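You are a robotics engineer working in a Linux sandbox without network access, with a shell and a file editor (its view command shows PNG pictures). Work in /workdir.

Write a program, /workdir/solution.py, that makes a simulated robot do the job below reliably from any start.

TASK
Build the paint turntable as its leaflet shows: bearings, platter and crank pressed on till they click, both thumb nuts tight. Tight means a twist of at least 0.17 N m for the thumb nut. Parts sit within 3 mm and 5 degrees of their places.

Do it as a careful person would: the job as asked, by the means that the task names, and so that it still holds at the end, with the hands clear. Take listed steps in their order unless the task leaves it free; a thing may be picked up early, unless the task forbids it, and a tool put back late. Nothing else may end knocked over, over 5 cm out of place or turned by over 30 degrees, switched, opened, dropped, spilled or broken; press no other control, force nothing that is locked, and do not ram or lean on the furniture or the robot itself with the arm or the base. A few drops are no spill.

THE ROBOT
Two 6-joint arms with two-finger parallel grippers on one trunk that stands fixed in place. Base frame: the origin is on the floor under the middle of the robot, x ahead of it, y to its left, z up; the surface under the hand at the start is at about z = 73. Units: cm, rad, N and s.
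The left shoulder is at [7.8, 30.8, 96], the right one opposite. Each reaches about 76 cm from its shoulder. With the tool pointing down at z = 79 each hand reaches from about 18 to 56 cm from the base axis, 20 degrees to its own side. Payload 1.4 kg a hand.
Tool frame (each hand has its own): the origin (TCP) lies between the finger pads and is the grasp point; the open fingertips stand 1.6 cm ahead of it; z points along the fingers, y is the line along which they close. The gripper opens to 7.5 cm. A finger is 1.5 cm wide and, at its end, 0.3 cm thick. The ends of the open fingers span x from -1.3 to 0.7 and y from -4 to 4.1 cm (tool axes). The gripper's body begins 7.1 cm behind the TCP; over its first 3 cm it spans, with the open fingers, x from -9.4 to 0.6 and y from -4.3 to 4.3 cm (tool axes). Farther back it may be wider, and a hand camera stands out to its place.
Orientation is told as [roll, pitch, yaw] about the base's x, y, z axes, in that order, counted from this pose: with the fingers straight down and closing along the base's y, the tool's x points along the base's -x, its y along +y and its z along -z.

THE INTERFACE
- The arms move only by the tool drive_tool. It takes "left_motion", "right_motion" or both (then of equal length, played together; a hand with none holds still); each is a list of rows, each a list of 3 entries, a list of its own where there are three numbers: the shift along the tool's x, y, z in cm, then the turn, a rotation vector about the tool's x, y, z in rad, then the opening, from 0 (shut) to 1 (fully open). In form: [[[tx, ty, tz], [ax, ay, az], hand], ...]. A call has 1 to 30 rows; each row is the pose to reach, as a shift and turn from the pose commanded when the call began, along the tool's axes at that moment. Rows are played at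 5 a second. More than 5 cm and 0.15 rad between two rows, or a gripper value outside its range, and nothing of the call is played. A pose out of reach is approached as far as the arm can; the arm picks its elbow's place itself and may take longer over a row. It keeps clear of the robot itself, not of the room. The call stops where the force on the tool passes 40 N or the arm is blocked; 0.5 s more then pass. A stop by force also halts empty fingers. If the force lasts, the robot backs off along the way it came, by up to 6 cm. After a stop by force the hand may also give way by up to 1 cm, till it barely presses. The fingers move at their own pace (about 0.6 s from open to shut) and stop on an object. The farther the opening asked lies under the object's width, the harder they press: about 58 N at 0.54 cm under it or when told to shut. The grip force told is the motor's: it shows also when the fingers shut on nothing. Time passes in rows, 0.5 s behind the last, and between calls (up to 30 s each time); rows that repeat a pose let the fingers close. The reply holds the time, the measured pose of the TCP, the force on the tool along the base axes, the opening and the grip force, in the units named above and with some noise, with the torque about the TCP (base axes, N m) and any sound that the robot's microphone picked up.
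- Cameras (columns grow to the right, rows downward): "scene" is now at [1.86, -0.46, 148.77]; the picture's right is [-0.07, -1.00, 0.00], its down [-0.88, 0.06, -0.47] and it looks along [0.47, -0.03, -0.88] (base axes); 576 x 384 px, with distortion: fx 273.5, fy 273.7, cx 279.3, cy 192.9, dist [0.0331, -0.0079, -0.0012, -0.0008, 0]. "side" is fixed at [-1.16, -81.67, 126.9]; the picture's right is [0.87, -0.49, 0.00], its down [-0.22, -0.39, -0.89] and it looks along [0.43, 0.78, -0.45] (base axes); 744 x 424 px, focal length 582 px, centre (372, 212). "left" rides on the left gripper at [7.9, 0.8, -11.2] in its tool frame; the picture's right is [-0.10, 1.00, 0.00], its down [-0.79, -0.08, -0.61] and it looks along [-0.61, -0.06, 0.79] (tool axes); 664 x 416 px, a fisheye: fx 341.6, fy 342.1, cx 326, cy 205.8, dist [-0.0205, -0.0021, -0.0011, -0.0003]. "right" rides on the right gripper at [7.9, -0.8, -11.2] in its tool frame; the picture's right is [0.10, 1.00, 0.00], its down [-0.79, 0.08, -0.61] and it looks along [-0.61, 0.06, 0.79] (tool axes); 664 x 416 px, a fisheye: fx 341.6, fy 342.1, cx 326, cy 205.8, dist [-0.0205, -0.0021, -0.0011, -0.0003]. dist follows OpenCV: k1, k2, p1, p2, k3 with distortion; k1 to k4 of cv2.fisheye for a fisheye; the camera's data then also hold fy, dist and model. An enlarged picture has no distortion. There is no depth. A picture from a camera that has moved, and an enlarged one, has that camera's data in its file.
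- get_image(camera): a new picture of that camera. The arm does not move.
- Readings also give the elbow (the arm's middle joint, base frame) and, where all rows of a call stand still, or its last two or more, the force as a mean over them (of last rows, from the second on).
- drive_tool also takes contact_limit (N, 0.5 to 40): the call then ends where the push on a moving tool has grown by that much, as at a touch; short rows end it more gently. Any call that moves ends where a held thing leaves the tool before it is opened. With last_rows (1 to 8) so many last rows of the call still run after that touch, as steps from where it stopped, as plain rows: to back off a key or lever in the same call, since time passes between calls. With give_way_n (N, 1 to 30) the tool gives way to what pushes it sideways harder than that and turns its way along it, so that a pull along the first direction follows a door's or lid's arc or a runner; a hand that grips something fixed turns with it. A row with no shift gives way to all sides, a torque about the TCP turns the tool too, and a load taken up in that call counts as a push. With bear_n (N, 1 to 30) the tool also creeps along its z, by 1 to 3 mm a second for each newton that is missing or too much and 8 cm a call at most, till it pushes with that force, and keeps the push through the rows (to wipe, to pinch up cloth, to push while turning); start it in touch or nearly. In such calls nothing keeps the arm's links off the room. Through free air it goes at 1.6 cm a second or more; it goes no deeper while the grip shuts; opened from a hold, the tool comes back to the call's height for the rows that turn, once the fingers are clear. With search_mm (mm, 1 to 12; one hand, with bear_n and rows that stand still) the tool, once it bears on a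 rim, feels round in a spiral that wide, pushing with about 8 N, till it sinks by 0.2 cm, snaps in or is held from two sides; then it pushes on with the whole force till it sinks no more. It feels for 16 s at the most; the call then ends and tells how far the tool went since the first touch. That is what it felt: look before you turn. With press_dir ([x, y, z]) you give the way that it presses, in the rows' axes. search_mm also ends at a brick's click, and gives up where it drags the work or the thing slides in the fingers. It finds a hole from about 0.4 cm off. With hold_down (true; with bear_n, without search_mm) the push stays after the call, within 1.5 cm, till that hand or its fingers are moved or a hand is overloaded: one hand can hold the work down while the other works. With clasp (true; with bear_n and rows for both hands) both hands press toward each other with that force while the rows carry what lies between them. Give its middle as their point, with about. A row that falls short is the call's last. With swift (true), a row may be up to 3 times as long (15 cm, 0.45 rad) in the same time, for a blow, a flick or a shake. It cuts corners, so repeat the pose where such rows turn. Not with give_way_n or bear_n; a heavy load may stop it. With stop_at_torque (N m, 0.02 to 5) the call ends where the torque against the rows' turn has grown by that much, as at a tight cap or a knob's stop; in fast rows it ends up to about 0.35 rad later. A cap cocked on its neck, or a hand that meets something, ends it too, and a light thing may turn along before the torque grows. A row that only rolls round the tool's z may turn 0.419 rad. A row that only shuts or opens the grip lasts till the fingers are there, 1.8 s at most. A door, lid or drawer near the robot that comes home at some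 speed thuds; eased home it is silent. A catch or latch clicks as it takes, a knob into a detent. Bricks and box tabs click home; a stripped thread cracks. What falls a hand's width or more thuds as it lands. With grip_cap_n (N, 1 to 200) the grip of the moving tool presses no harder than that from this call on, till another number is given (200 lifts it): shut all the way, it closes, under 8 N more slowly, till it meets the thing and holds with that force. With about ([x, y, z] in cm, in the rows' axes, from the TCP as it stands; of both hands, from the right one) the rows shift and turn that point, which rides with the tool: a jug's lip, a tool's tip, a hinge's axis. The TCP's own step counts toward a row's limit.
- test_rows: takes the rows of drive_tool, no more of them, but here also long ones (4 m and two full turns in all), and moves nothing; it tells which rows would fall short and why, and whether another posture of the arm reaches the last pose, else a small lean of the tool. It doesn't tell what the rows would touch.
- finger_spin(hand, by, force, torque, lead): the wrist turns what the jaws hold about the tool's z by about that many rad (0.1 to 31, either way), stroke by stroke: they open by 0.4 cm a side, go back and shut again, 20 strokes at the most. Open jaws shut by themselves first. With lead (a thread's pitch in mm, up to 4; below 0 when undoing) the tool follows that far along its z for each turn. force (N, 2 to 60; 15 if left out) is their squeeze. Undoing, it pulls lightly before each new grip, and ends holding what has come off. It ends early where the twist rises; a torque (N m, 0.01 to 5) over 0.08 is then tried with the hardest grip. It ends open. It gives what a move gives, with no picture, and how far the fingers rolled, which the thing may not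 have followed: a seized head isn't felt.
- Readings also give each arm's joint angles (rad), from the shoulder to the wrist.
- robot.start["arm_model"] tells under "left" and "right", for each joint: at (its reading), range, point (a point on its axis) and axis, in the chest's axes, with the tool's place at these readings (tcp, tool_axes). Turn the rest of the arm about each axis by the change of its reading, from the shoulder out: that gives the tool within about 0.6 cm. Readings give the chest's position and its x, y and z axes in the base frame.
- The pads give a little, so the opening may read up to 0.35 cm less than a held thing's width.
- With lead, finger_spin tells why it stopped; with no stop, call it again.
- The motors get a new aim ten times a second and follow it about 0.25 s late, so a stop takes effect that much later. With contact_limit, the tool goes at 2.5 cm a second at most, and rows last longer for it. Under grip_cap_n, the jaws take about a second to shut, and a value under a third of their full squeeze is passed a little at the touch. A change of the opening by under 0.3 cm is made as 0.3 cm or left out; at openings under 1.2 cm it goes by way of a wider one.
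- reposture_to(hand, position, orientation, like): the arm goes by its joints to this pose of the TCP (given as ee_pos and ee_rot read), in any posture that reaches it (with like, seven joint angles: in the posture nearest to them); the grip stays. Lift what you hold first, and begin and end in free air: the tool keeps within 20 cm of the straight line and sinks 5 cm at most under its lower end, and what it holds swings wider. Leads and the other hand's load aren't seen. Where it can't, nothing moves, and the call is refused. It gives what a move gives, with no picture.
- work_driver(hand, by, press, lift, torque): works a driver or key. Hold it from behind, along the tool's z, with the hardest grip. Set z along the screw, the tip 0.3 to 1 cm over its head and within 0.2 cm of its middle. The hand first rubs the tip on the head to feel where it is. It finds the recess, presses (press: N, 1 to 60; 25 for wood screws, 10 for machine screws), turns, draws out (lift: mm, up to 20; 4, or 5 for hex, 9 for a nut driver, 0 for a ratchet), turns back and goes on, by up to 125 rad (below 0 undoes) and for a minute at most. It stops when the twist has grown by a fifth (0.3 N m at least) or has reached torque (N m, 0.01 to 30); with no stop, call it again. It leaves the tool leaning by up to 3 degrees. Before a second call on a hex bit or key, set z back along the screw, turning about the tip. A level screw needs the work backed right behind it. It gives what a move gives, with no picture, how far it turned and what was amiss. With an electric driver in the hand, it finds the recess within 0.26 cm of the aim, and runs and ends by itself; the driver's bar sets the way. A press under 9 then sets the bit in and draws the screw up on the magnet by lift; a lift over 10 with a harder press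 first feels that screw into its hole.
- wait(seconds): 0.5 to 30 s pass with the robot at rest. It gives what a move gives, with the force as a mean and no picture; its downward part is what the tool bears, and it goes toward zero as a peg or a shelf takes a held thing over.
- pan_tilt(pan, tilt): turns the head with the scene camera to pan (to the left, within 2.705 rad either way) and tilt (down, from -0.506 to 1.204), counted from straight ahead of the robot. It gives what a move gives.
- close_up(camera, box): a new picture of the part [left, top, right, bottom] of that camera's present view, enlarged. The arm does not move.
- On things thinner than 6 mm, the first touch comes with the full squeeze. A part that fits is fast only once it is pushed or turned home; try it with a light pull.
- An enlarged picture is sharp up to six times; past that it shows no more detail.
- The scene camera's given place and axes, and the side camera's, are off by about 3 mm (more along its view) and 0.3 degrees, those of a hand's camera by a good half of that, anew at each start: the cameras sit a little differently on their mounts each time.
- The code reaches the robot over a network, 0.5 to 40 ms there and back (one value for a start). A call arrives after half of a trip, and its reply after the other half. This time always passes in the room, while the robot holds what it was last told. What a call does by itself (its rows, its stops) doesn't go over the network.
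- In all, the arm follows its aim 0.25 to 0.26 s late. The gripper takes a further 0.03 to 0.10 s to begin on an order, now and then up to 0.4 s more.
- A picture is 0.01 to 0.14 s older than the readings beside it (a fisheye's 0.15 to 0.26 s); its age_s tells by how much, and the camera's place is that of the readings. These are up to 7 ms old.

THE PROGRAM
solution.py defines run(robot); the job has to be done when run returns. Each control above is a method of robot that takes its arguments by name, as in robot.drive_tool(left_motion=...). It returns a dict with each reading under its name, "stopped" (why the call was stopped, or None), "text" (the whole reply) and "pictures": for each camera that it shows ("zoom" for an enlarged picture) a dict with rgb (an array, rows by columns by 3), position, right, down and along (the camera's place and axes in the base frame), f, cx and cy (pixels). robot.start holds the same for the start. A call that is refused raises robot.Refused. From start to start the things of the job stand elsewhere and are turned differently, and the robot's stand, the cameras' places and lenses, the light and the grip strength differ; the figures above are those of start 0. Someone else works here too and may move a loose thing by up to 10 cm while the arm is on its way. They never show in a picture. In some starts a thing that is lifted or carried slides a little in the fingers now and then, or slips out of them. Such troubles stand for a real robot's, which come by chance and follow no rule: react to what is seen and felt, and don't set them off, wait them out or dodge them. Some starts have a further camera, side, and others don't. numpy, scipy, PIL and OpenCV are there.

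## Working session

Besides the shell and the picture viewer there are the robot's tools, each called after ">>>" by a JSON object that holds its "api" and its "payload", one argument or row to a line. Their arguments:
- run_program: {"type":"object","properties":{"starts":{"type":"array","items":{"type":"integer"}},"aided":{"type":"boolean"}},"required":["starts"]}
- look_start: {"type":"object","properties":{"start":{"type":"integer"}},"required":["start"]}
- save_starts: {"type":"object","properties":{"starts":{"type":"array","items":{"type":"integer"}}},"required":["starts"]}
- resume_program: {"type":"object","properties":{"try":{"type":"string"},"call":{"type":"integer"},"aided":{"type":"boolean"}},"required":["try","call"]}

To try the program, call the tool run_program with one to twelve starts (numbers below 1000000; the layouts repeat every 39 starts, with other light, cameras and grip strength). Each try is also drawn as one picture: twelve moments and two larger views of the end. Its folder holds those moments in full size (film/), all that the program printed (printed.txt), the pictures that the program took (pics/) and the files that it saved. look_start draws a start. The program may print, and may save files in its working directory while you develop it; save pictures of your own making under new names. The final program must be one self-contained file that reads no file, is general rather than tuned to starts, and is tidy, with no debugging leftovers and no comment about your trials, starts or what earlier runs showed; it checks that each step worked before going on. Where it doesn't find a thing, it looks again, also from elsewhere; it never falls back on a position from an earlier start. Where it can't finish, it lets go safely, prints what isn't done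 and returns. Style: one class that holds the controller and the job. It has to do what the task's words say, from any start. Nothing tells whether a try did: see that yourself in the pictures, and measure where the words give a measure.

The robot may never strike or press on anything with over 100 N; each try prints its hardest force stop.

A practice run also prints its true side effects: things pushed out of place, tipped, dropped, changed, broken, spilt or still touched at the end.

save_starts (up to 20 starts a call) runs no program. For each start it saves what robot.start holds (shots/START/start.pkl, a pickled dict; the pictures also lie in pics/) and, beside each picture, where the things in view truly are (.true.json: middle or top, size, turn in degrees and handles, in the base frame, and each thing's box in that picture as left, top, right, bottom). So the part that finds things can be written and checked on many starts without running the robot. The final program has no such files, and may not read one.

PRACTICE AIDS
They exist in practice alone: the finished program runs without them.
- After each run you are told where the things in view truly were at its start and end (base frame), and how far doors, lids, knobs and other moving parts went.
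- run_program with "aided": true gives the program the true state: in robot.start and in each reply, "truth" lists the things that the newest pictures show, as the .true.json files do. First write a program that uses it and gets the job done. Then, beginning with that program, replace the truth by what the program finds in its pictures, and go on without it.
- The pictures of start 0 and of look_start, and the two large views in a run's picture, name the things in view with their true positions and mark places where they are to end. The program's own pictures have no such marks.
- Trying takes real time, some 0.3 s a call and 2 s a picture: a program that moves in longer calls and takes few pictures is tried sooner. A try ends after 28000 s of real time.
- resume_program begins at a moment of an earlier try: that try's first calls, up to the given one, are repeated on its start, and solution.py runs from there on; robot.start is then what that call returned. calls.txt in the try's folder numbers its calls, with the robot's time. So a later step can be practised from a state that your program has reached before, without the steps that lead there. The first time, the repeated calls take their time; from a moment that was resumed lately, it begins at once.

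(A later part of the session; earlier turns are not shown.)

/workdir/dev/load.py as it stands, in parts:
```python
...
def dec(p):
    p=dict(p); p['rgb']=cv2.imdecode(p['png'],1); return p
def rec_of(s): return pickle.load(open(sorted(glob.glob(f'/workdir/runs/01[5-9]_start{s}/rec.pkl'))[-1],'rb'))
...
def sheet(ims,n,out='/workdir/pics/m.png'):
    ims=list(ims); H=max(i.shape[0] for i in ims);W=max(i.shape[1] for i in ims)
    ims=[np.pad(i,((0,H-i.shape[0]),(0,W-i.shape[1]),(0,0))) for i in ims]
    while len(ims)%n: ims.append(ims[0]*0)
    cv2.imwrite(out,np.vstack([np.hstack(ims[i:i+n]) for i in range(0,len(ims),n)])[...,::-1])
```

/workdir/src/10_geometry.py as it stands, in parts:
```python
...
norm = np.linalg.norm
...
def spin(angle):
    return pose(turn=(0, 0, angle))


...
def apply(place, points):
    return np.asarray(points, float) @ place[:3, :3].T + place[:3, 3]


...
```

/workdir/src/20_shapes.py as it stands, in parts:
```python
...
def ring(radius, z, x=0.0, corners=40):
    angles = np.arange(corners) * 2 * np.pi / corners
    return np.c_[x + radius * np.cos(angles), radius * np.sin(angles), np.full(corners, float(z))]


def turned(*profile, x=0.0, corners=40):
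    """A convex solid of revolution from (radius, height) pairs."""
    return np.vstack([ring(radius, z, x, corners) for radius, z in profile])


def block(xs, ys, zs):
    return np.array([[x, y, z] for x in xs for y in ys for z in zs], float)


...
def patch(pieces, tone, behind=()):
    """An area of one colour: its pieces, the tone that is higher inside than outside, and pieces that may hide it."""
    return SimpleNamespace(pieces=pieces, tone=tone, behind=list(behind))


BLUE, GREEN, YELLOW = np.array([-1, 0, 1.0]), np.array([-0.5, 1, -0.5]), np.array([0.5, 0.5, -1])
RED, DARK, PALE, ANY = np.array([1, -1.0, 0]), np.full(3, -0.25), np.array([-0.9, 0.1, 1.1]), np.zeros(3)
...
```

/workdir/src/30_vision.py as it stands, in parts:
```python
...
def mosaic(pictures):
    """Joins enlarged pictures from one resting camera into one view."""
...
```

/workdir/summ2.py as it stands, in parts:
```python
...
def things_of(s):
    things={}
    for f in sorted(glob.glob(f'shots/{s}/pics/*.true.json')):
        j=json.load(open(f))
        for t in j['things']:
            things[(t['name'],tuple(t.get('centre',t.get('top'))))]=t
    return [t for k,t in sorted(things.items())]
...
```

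```bash
cd /workdir && cat dev/load.py dev/e8.py dev/dims.py dev/t3.py dev/t4.py summ2.py
```

```text
import glob,pickle,time,sys,os
for _f in sorted(glob.glob('/workdir/src/*.py')): exec(compile(open(_f).read(),_f,'exec')) if os.path.basename(_f)<'50' else None
exec(compile(''.join(open(_f).read() for _f in sorted(glob.glob('/workdir/src/[5-9]*.py'))),'cls','exec'))
sys.path.insert(0,'/workdir')
from summ2 import things_of
np.set_printoptions(precision=2,suppress=True,linewidth=170)
def dec(p):
    p=dict(p); p['rgb']=cv2.imdecode(p['png'],1); return p
def rec_of(s): return pickle.load(open(sorted(glob.glob(f'/workdir/runs/01[5-9]_start{s}/rec.pkl'))[-1],'rb'))
def gam(im): return (255*(np.clip(im,0,255)/255)**.8).astype(np.uint8)
def dots(im,u,col=(255,0,255),r=10):
    for p in u:
        if np.abs(p).max()<5000: cv2.circle(im,tuple(np.round(p*16).astype(int)),r,col,-1,cv2.LINE_AA,4)
    return im
def crop(view,place,patches,size=360,hidden=None,text='',grow=1.3):
    u=pixels(view,outline(view,place,patches)[0])
    if len(u)==0: u=np.array([[0,0],view.image.shape[1::-1]])
    c=(u.min(0)+u.max(0))/2; s=(u.max(0)-u.min(0)).max()*grow+10; sc=size/s
    M=np.array([[sc,0,size/2-c[0]*sc],[0,sc,size/2-c[1]*sc]])
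    im=cv2.warpAffine(gam(view.image),M,(size,size),flags=cv2.INTER_CUBIC)
    u=pixels(view,outline(view,place,patches,hidden)[0]); dots(im,u*sc+M[:,2],r=8)
    for i,t in enumerate(text.split('\n')): cv2.putText(im,t,(3,13+14*i),0,.42,(0,0,0),3);cv2.putText(im,t,(3,13+14*i),0,.42,(255,255,0),1)
    return im
def sheet(ims,n,out='/workdir/pics/m.png'):
    ims=list(ims); H=max(i.shape[0] for i in ims);W=max(i.shape[1] for i in ims)
    ims=[np.pad(i,((0,H-i.shape[0]),(0,W-i.shape[1]),(0,0))) for i in ims]
    while len(ims)%n: ims.append(ims[0]*0)
    cv2.imwrite(out,np.vstack([np.hstack(ims[i:i+n]) for i in range(0,len(ims),n)])[...,::-1])
import pickle
def run(robot):
    b=Builder(robot); st=robot.start; rec=dict(start={k:v for k,v in st.items() if k!='pictures'},tiles=[],views=[])
    def enc(p):
        p=dict(p); p['png']=cv2.imencode('.png',p.pop('rgb'))[1]; return p
    def goto(a,q):
        if not b.play(a,b.paced(a,np.linspace(a.aim,q,20))): print('short',b.reply['text'][-200:])
    park=np.array([-1.35,.05,1.8,1.15,np.pi/2,0])
    for a in b.arms: goto(a,park)
    robot.pan_tilt(pan=-.12,tilt=1.04)
    pic=robot.get_image(camera='scene')['pictures']['scene']; rec['scene']=enc(pic)
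    cx,cy=int(pic['cx']),int(pic['cy'])
    for j in (0,1):
        for i in (0,1,2):
            l=cx-210+i*135; t=cy-97+j*94
            rec['tiles'].append(enc(robot.close_up(camera='scene',box=[l,t,l+150,t+100])['pictures']['zoom']))
    B=[t for t in st['truth'] if t['name']=='turntable base'][0]; c=np.r_[B['centre'][:2],74.4]
    for a in b.arms:
        az=np.arctan2(*(c-a.points[0])[1::-1]); ray=np.array([-np.sin(.35),0,np.cos(.35)])
        for yaw,t0 in((-.8,.15),(0,.6),(.8,.15),(0,0)):
            C=[(d,t,k) for d in(25,29,34,40,48) for t in(0,.15,.3,.45,.6,.75) for k in(1,.6,.3)]
            T=[tool_pose(c,az+yaw*k,t)@pose(-a.mount[:3,3]-d*ray) for d,t,k in C]
            q,room=solve_joints(a,T); cost=np.array([d/10+2*abs(t-t0)-2*k for d,t,k in C])+100*(room<.1)+100*np.array([apply(t,hand_points(7.5))[:,2].min()<81.5 for t in T])
            k=cost.argmin()
            if cost[k]>50: print('none'); continue
            goto(a,q[k]); b.play(a,[a.aim])
            p=robot.close_up(camera=a.name,box=[130,0,520,390])['pictures']['zoom']
            rec['views'].append((a.name,a.read.copy(),a.width,C[k],enc(p)))
        p=robot.close_up(camera=a.name,box=[196,60,456,320])['pictures']['zoom']; rec['views'].append((a.name,a.read.copy(),a.width,'open',enc(p)))
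        b.play(a,[a.aim]*4,opening=2.0)
        p=robot.close_up(camera=a.name,box=[226,100,426,300])['pictures']['zoom']; rec['views'].append((a.name,a.read.copy(),a.width,'half',enc(p)))
        goto(a,park)
    pickle.dump(rec,open('rec.pkl','wb'))
# parametric shapes for measuring
def ring(r,z,x=0,y=0,n=40):
    a=np.arange(n)*2*np.pi/n; k=1+(np.pi/n)**2/3 if n>8 else 1
    return np.c_[x+k*r*np.cos(a),y+k*r*np.sin(a),np.full(n,float(z))]
def turned(*profile,**kw): return np.vstack([ring(r,z,**kw) for r,z in profile])
def block(xs,ys,zs): return np.array([[x,y,z] for x in xs for y in ys for z in zs],float)
def patch(pieces,tone,behind=()): return SimpleNamespace(pieces=pieces,tone=np.array(tone,float),behind=list(behind))
BLUE=np.array([-1,0,1.]);GREEN=np.array([-.5,1,-.5]);YELLOW=np.array([.5,.5,-1]);RED=np.array([1,-1.,0]);DARK=-np.ones(3)/4;PALE=np.array([-.9,.1,1.1]);ANY=np.zeros(3)
def gear(n,tone,H,ra=.2,rr=.25,z0=.7,z1=1.7,zs=3.3,rs=.6,hx=.58,hc=.15,hh=.2,hy=0,w=.12,c=.12,cr=.08,stub=.49):
    r=n*.1
    tooth=np.array([[x,s*y,z] for s in(1,-1) for x,y,z in[(r-rr-.02,w*.9,z0+c),(r-rr-.02,w*.9,z1-c),(r-.02,w,z0+c),(r-.02,w,z1-c),(r+ra,.03,z0+c),(r+ra,.03,z1-c),(r+ra-cr,.015,z0),(r+ra-cr,.015,z1),(r-rr-.02,.025,z0),(r-rr-.02,.025,z1)]])
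    P=[turned((r-rr,z0),(r-rr,z1)),turned((stub-.1,0),(stub,.1),(stub,z0))]+[apply(spin(2*np.pi*k/n),tooth) for k in range(n)]
    if H>4: P+=[turned((rs,z1),(rs,zs)),apply(spin(hy),turned((hx,zs),(hx,H-hh),(hx-hc,H),n=6))]
    else: P+=[turned((rs,z1),(rs,H-hh),(rs-hc,H))]
    return [patch(P,tone)]
def show(view,place,patches,im=None,sc=1,hidden=None,col=(255,0,255)):
    if im is None: im=cv2.resize((255*(view.image/255)**.75).astype(np.uint8),None,fx=sc,fy=sc,interpolation=cv2.INTER_CUBIC)
    for u in pixels(view,outline(view,place,patches,hidden)[0]):
        cv2.circle(im,tuple(np.round(((u+.5)*sc-.5)*16).astype(int)),10,col,-1,cv2.LINE_AA,4)
    return im
def crop(view,place,patches,size=480,hidden=None):
    u=pixels(view,outline(view,place,patches)[0])
    if len(u)==0: return np.zeros((size,size,3),np.uint8)
    c=(u.min(0)+u.max(0))/2; s=(u.max(0)-u.min(0)).max()*1.25+10; sc=size/s
    M=np.array([[sc,0,size/2-c[0]*sc],[0,sc,size/2-c[1]*sc]])
    im=cv2.warpAffine((255*(view.image/255)**.75).astype(np.uint8),M,(size,size),flags=cv2.INTER_CUBIC)
    for p in pixels(view,outline(view,place,patches,hidden)[0]):
        cv2.circle(im,tuple(np.round((M@np.r_[p,1])*16).astype(int)),10,(255,0,255),-1,cv2.LINE_AA,4)
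    return im
def sheet(ims,n,out='pics/m.png'):
    ims=list(ims)
    while len(ims)%n: ims.append(ims[0]*0)
    cv2.imwrite(out,np.vstack([np.hstack(ims[i:i+n]) for i in range(0,len(ims),n)])[...,::-1])
def tune(make,par,steps,items,rounds=3,spread=(1,1,1,.1,.1,.3),verbose=True):
    # items: [view, place, extra(dict)] ; joint linear least squares on shape parameters by coordinate descent on score
    def total(par,upd=False):
        s=0
        for it in items:
            pl,sc,n=refine(it[0],it[1],make(par,it[2]),it[1],spread,reaches=(4,2))
            s+=sc
            if upd: it[1]=pl
        return s/len(items)
    best=total(par,True)
    for r in range(rounds):
        for k,d in steps.items():
            d=d/2**r
            for sg in(1,-1):
                moved=False
                while True:
                    p=dict(par); 
                    for kk in k.split('+'): p[kk]+=sg*d
                    s=total(p)
                    if s>best+1e-4: par=p; best=max(s,total(par,True)); moved=True
                    else: break
                if moved: break
        best=total(par,True)
        if verbose: print(round(best,3),{k:round(v,3) for k,v in par.items()},flush=True)
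    return par
for f in('src/10_geometry.py','src/30_vision.py','dev/dims.py'): exec(open(f).read())
import pickle,time,sys
sys.path.insert(0,'.')
from summ2 import things_of
np.set_printoptions(precision=3,suppress=True,linewidth=160)
L={e['name']:e for e in pickle.load(open('runs/005_start12/log.pkl','rb')) if 'name' in e}
TT=things_of(12)
def nearest(v,name):
    c=[t for t in TT if t['name']==name]
    return min(c,key=lambda t:norm(pixels(v,apply(inv(v.camera),t['centre']))-np.array(v.image.shape[1::-1])/2))
def bearing(p,e=None):
    return [patch([ring(p['ro'],p['z'])],RED),patch([ring(p['ri'],p['z'])],-RED),patch([turned((1.3-p['c'],0),(1.3,p['c']),(1.3,.8-p['c']),(1.3-p['c'],.8))],ANY)]
def nut(p,e=None):
    return [patch([turned((p['r']-p['c'],1.4),(p['r'],1.4-p['c']),(p['r'],p['z']+p['c']),(p['r']-p['c'],p['z'])),turned((p['rc'],0),(p['rc'],p['z']))],YELLOW),patch([ring(p['rh'],1.4)],ANY)]
def sleeve(p,e=None):
    return [patch([turned((p['r']-p['c'],0),(p['r'],p['c']),(p['r'],2-p['c']),(p['r']-p['c'],2))],DARK)]
def platter(p,e=None):
    return [patch([ring(p['ro'],2.1)],DARK),patch([ring(p['ri'],2.1)],-DARK),patch([turned((2.8-p['c'],2.1),(2.8,2.1-p['c']),(2.8,p['z']+p['c']),(2.8-p['c'],p['z'])),turned((p['rh'],0),(p['rh'],p['z']))],PALE)]
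def crank(p,e=None):
    c=p['c']
    red=[turned((1-c,0),(1,c),(1,p['hh']-c),(1-c,p['hh'])),np.vstack([block((.5,p['L']),(-p['w']+c,p['w']-c),(p['a0'],p['a1'])),block((.5,p['L']),(-p['w'],p['w']),(p['a0']+c,p['a1']-c))])]
    blk=[turned((p['r'],p['a1']),(p['r'],3-p['ch']),(p['r']-p['ch'],3),x=p['d'])]
    return [patch(red,RED,blk),patch(blk,DARK,red)]
def cover(p,e=None): return [patch([block((-p['L'],p['L']),(-p['W'],p['W']),(0,p['H']))],BLUE)]
jobs={'ball bearing':(bearing,dict(ro=1.13,ri=.68,z=.78,c=.05),dict(ro=.02,ri=.02,z=.03,c=.03),['side_ball_bearing'],.8),
'thumb nut':(nut,dict(r=1.2,c=.05,z=.4,rc=.8,rh=.41),dict(c=.03,z=.06,rc=.06,rh=.03),['thumb_nut_0z','thumb_nut_1z','side_thumb_nut'],1.4),
'spacer sleeve':(sleeve,dict(r=.8,c=.05),dict(r=.02,c=.03),['side_spacer_sleeve','spacer_sleeve_1z'],2),
'white platter':(platter,dict(ro=2.5,ri=2.4,c=.1,z=1.2,rh=1.),dict(ro=.02,ri=.02,c=.04,z=.08,rh=.06),['white_platter_0z','white_platter_1z','side_white_platter'],2.1),
'red crank':(crank,dict(c=.06,hh=1.6,L=3.5,w=.7,a0=0,a1=.7,r=.7,ch=.15,d=2.8),dict(c=.04,hh=.08,L=.08,w=.06,a0=.06,a1=.08,r=.04,ch=.06,d=.08),['red_crank_0z','red_crank_1z','side_red_crank'],3),
'clear cover':(cover,dict(L=10.65,W=1.6,H=.8),dict(W=.02,H=.04),['clear_cover_0z','clear_cover_1z','side_clear_cover'],.8)}
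ims=[]
for name,(make,par,steps,pics,H) in jobs.items():
    items=[]
    for p in pics:
        v=make_view(L[p]['pic'],camera_of(L[p]['pic'])); t=nearest(v,name)
        g=[pose(t['centre'])@spin(t['yaw']*DEG)@pose((0,0,-H/2))]
        if 'crank' in name: g=[pose(t['centre'])@spin(y*DEG)@pose(turn=(np.pi/2,0,0))@spin(-.1)@pose((-1.25,0,-1.5)) for y in range(0,360,10)]
        r=fit(v,g,make(par),2.5,[1,1,1,.05,.05,.1]); print(p,twist(r.place),r.score,t['centre'],t['yaw'])
        items.append([v,r.place,None])
    par=tune(make,par,steps,items,3)
    for v,pl,e in items: print(twist(pl),pl[2,:3]); ims.append(crop(v,pl,make(par),360))
sheet(ims,4)
exec(open('/workdir/dev/load.py').read())
ims=[]
for s,p in((0,(34,.7,75)),(0,(56,-7,75)),(3,(58,-7,75)),(4,(45,12,75)),(5,(65,-6,74)),(21,(34,5,74)),(10,(66,-29,75)),(2,(62,3,75))):
    v=mosaic([dec(p) for p in rec_of(s)['tiles']]); u=pixels(v,apply(inv(v.camera),p)).astype(int)
    ims.append(cv2.resize(v.image[u[1]-70:u[1]+70,u[0]-70:u[0]+70].astype(np.uint8),(380,380),interpolation=cv2.INTER_CUBIC))
sheet(ims,4)
ims=[cv2.resize(mosaic([dec(p) for p in rec_of(s)['tiles']]).image.astype(np.uint8),None,fx=.45,fy=.45,interpolation=cv2.INTER_AREA) for s in(0,2,5,8,10,11,12,21)]
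sheet(ims,2,'pics/m2.png')
for s in(0,3,4,5,21,10,2): print(s,[(t['name'],t['centre'],t['tilt']) for t in things_of(s) if t['tilt'] and 'gear' in t['name'] or 'platter' in t['name']and t['tilt']])
print([(t['name'],t['centre'],t['size']) for t in things_of(0) if 'leaf' in t['name'] or 'pipe' in t['name'] or 'rack' in t['name']])
import json,glob,sys,os,pickle
import numpy as np
def things_of(s):
    things={}
    for f in sorted(glob.glob(f'shots/{s}/pics/*.true.json')):
        j=json.load(open(f))
        for t in j['things']:
            things[(t['name'],tuple(t.get('centre',t.get('top'))))]=t
    return [t for k,t in sorted(things.items())]
if __name__=='__main__':
  for s in range(40):
    d=pickle.load(open(f'shots/{s}/start.pkl','rb'))
    T=things_of(s)
    def g(n): return [t for t in T if t['name']==n]
    o=f"{s:2d} side={'side' in d['pictures']:d} "
    for n,a in [('turntable base','B'),('clear cover','C'),('blue gear','b'),('yellow gear','y'),('green gear','g'),('red crank','k'),('white platter','p')]:
        for t in g(n):
            c=t['centre']
            o+=f"{a}({c[0]:.0f},{c[1]:.0f},{c[2]:.1f}"+(f",y{t['yaw']:.0f}" if a in 'BC' else '')+(f",t{t['tilt']}" if t['tilt'] else '')+") "
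    odd=[(t['name'],t['centre'],t['tilt']) for t in T if t['name'] in('ball bearing','thumb nut','spacer sleeve') and (t['tilt'] or t['foot_top_z'][0]!=73.0)]
    print(o,len(g('ball bearing')),len(g('thumb nut')),len(g('spacer sleeve')),odd)
  al=np.array([t['centre'] for s in range(40) for t in things_of(s) if t['name'] in ('ball bearing','thumb nut','spacer sleeve','blue gear','yellow gear','green gear','red crank','white platter')])
  print(al.min(0),al.max(0))
  print(set(t['name'] for s in range(40) for t in things_of(s)))
```

```bash
cd /workdir && cat > dev/t5.py <<'EOF'
exec(open('/workdir/dev/load.py').read())
s=int(sys.argv[1])
v=mosaic([dec(p) for p in rec_of(s)['tiles']]); print(v.image.shape,v.f,v.centre)
cv2.imwrite('pics/m.png',v.image.astype(np.uint8)[...,::-1])
for t in things_of(s): print(t['name'],t.get('centre'),t.get('size'),t.get('yaw'),t.get('tilt'))
EOF
python dev/t5.py 0
```

```text
(745, 1602, 3) 1054.6833333333334 [801.71 375.95]
ball bearing [34.6, 0.5, 73.4] [2.6, 2.6, 0.8] -21.0 0
ball bearing [43.8, -16.2, 73.4] [2.6, 2.6, 0.8] 126.0 0
ball bearing [55.0, 1.2, 73.4] [2.6, 2.6, 0.8] -111.0 0
blue gear [52.0, -14.0, 76.0] [5.6, 5.5, 4.7] -90.0 0
blue pipe [31.5, -43.5, 78.1] [1.6, 1.6, 9.0] 90.0 0
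clear cover [27.0, -14.3, 74.6] [21.3, 3.2, 0.8] -90.0 0
green gear [34.0, 0.7, 75.6] [3.2, 3.1, 4.7] -62.0 18
red crank [40.9, 0.3, 73.9] [4.5, 2.0, 3.0] 71.0 90
spacer sleeve [22.4, -0.8, 74.0] [1.6, 1.6, 2.0] -1.0 0
spacer sleeve [48.1, 0.5, 74.0] [1.6, 1.6, 2.0] 150.0 0
thumb nut [44.1, -36.2, 73.7] [2.4, 2.4, 1.4] -132.0 0
thumb nut [54.0, -27.1, 73.7] [2.4, 2.4, 1.4] 63.0 0
turntable base [36.1, -17.4, 75.8] [22.5, 6.0, 5.5] -84.0 0
white pipe [36.5, -43.5, 78.1] [1.6, 1.6, 9.0] 90.0 0
white platter [44.6, 8.0, 74.0] [5.6, 5.6, 2.1] -165.0 0
yellow gear [56.5, -7.1, 74.6] [4.4, 4.4, 3.3] -90.0 29
```

View /workdir/pics/m.png

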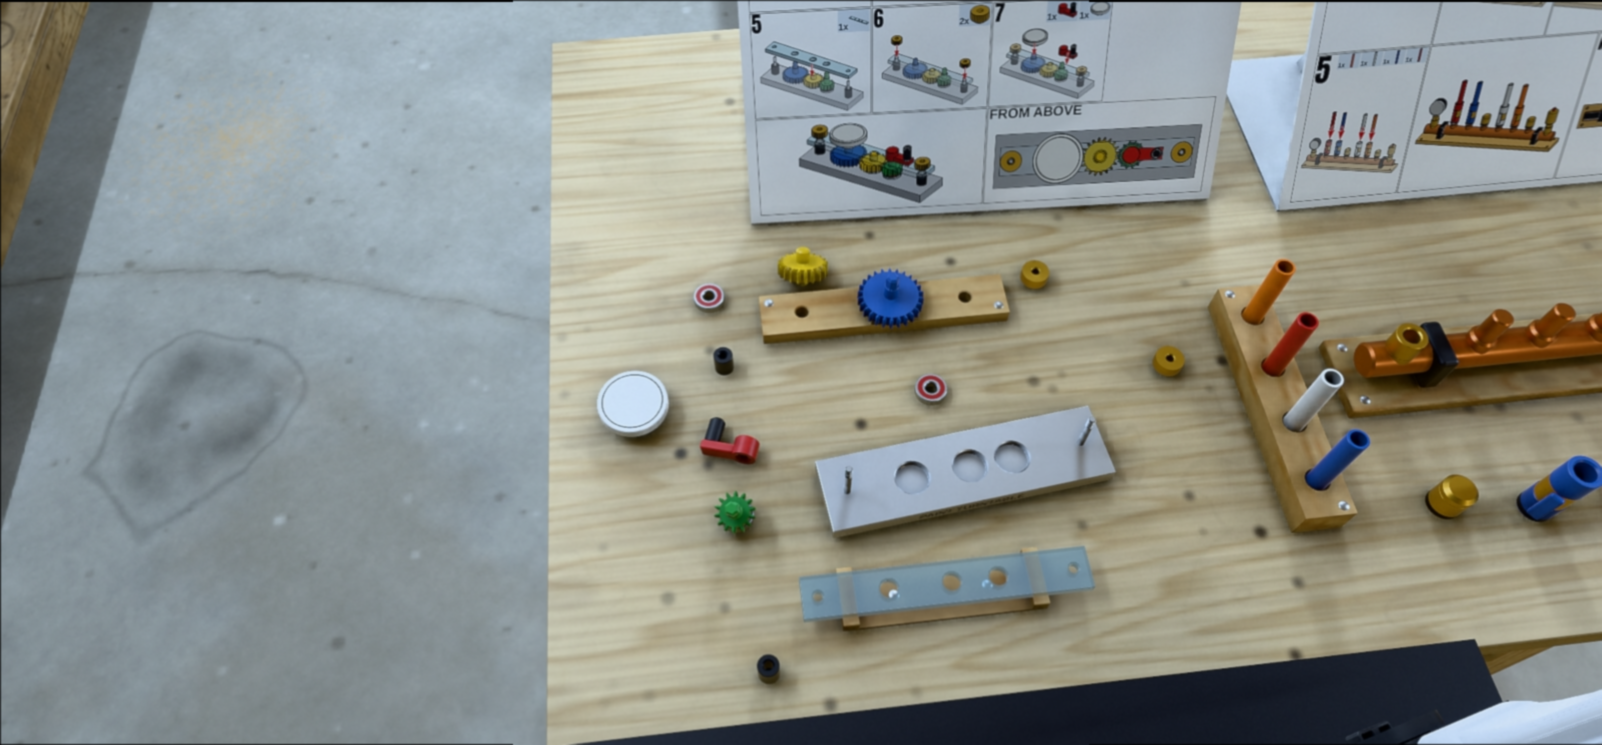

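View /workdir/pics/m2.png

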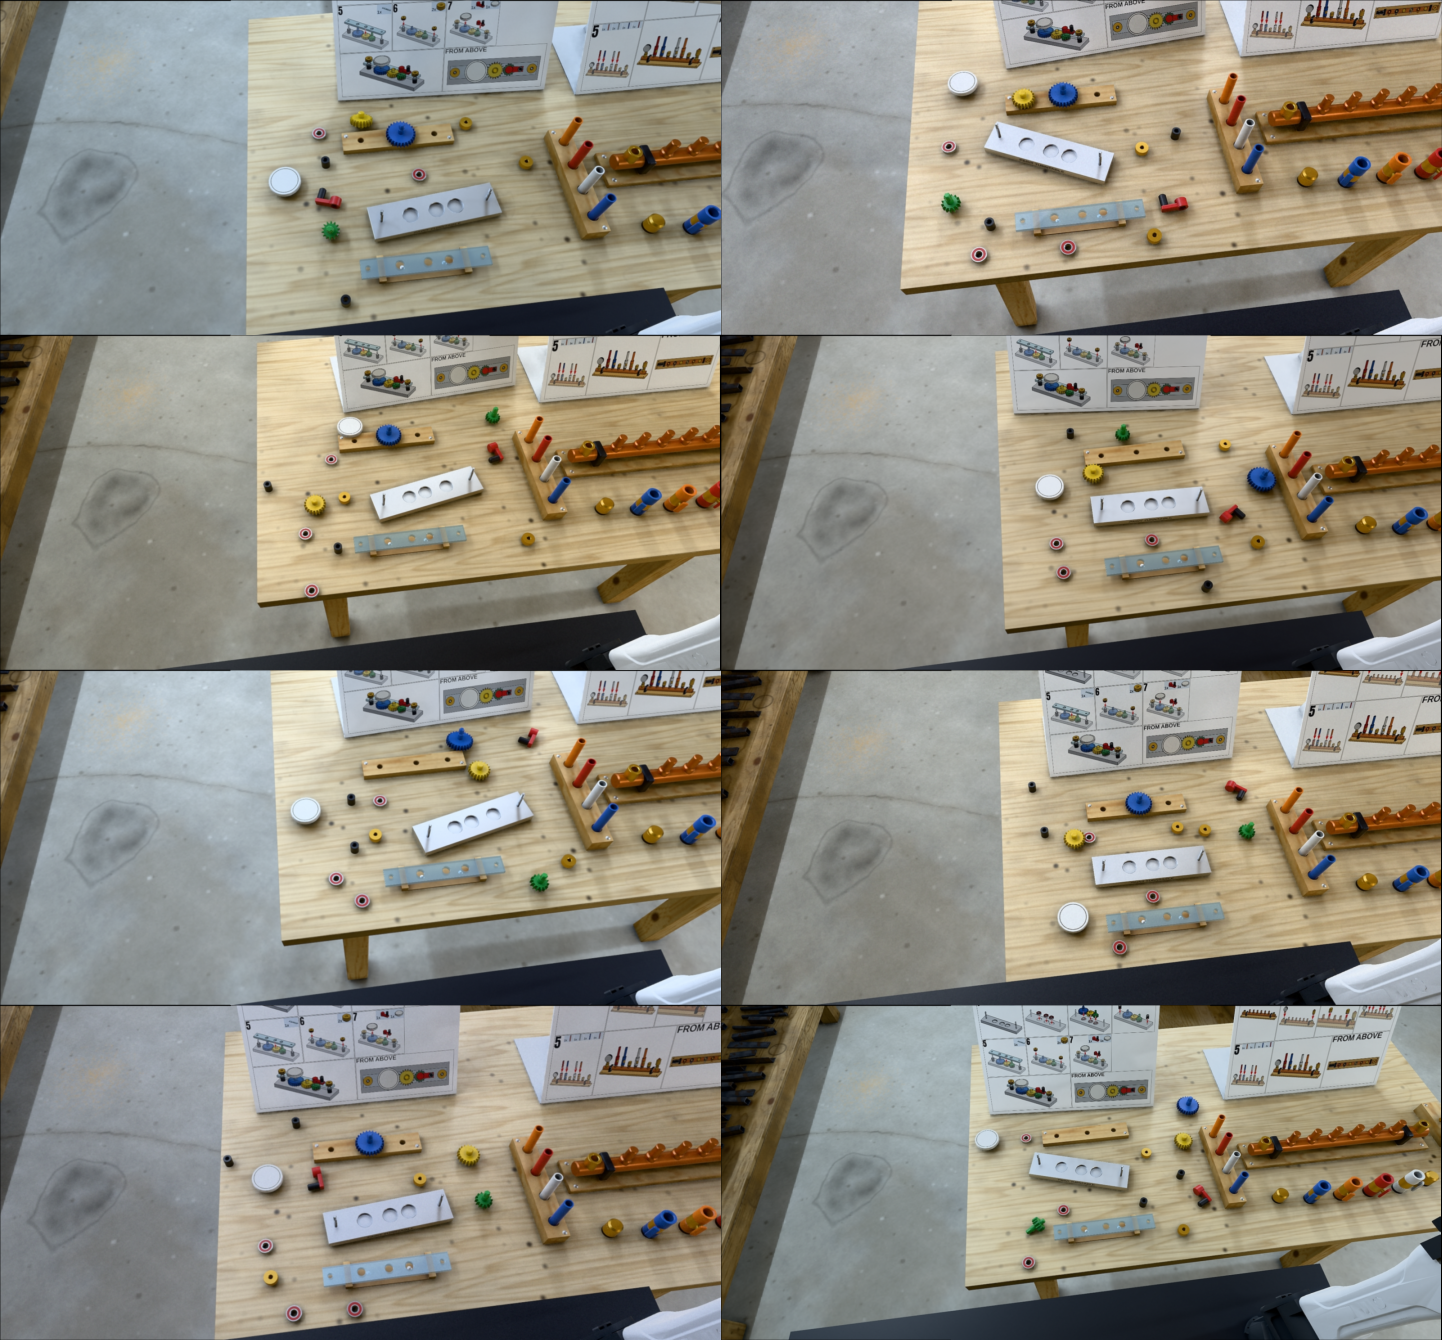

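```bash
cd /workdir && cat > src/25_parts.py <<'EOF'


# ---------------------------------------------------------------- the kit; each part's origin is the middle of its foot

def gear_pieces(teeth, hexagon):
    pitch = teeth / 10
    tooth = np.array([[pitch + x, side * y, z] for side in (1, -1) for x, y, zs in (
        (-0.28, 0.126, (1.0, 1.89)), (-0.02, 0.14, (1.0, 1.89)), (0.2, 0.03, (1.0, 1.89)),
        (0.12, 0.015, (0.82, 2.07)), (-0.28, 0.025, (0.82, 2.07))) for z in zs])
    pieces = [turned((0.39, 0), (0.49, 0.1), (0.49, 0.82)), turned((pitch - 0.26, 0.82), (pitch - 0.26, 2.07))]
    if hexagon:
        pieces += [turned((0.59, 2.07), (0.59, 3.33)), turned((0.58, 3.33), (0.58, 4.38), (0.36, 4.65), corners=6)]
    else:
        pieces += [turned((0.59, 2.07), (0.59, 3.15), (0.42, 3.37))]
    return pieces + [apply(spin(2 * np.pi * k / teeth), tooth) for k in range(teeth)]


def kind(name, pieces, patches, tone, period=0.0):
    """A sort of part: its shape, its coloured areas, the tone that shows it up, and the turn after which it repeats."""
    corners = np.vstack(pieces)
    return SimpleNamespace(name=name, pieces=pieces, patches=patches, tone=tone, period=period, corners=corners,
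                           height=corners[:, 2].max(), middle=(corners.min(0) + corners.max(0)) / 2,
                           radius=norm(np.ptp(corners, axis=0)) / 2)


def gear_kind(name, teeth, hexagon, tone):
    pieces = gear_pieces(teeth, hexagon)
    return kind(name, pieces, [patch(pieces, tone)], tone, 2 * np.pi / teeth)


POCKETS, STUDS = (-4.27, 0.40, 3.85), (-9.46, 9.46)
PLATE = [block((-11.25, 11.25), (-3, 3), (-1.4, 0))]
POSTS = [turned((0.3, 0), (0.3, 4.0), (0.2, 4.1), x=x, corners=16) for x in STUDS]
BASE = kind('base', PLATE + POSTS, [patch(PLATE, PALE, POSTS), patch([ring(1.42, 0, x) for x in POCKETS], ANY, POSTS),
                                    patch(POSTS, ANY)], PALE, 2 * np.pi)
RACE = [turned((1.23, 0), (1.3, 0.07), (1.3, 0.73), (1.23, 0.8))]
BEARING = kind('bearing', RACE, [patch([ring(1.105, 0.79)], RED), patch([ring(0.72, 0.79)], -RED), patch(RACE, ANY)], RED)
GEARS = [gear_kind('blue gear', 26, True, BLUE), gear_kind('yellow gear', 20, False, YELLOW),
         gear_kind('green gear', 14, True, GREEN)]
TUBE = [turned((0.74, 0), (0.79, 0.05), (0.79, 1.95), (0.74, 2))]
SLEEVE = kind('sleeve', TUBE, [patch(TUBE, DARK)], DARK)
PANE = [block((-10.65, 10.65), (-1.62, 1.62), (0, 0.8))]
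COVER = kind('cover', PANE, [patch(PANE, BLUE)], BLUE, 2 * np.pi)
KNOB = [turned((1.12, 0.34), (1.2, 0.42), (1.2, 1.32), (1.12, 1.4)), turned((0.74, 0), (0.74, 0.34))]
NUT = kind('thumb nut', KNOB, [patch(KNOB, YELLOW), patch([ring(0.41, 1.4)], ANY)], YELLOW)
DISC = [turned((2.67, 1.2), (2.77, 1.3), (2.77, 2.0), (2.67, 2.1)), turned((1.1, 0), (1.1, 1.2))]
PLATTER = kind('platter', DISC, [patch(DISC, PALE), patch([ring(2.485, 2.1)], DARK), patch([ring(2.39, 2.1)], -DARK)], PALE)
LEVER = [turned((0.94, 0), (1, 0.06), (1, 1.54), (0.94, 1.6)),
         np.vstack([block((0.5, 3.46), (-0.58, 0.58), (0, 0.8)), block((0.5, 3.46), (-0.64, 0.64), (0.06, 0.74))])]
HANDLE = [turned((0.63, 0.8), (0.63, 2.82), (0.45, 3), x=2.8)]
CRANK = kind('crank', LEVER + HANDLE, [patch(LEVER, RED, HANDLE), patch(HANDLE, DARK, LEVER)], RED, 2 * np.pi)
KIT = [BASE, COVER, *GEARS, PLATTER, CRANK, BEARING, BEARING, BEARING, SLEEVE, SLEEVE, NUT, NUT]
EOF
cat > dev/t6.py <<'EOF'
exec(open('/workdir/dev/load.py').read())
S=[0,1,2,3,4,5,6,7,8,9,10,11,12,21]
ims=[]
for s in (0,2,12,21):
    v=mosaic([dec(p) for p in rec_of(s)['tiles']])
    L=np.log(v.image+12); h,w=L.shape[:2]
    # wood = most frequent chroma among warm pixels
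    m=L[h//3:2*h//3,w//2-100:w//2+400].reshape(-1,3); wood=np.median(m,0); print(s,np.exp(wood)-12)
    D=L-wood
    row=[]
    for tone,sc in((PALE,200),(YELLOW,300),(RED,300)):
        row.append(cv2.resize(np.clip(128+sc*(D@tone),0,255).astype(np.uint8)[:,450:1450],None,fx=.52,fy=.52,interpolation=cv2.INTER_AREA))
    ims+= [np.dstack([r]*3) for r in row]
sheet(ims,3)
EOF
python dev/t6.py
```

```text
0 [160.08 155.39 130.29]
2 [184.42 167.17 139.05]
12 [174.37 159.67 136.31]
21 [173.14 162.59 131.5 ]
```

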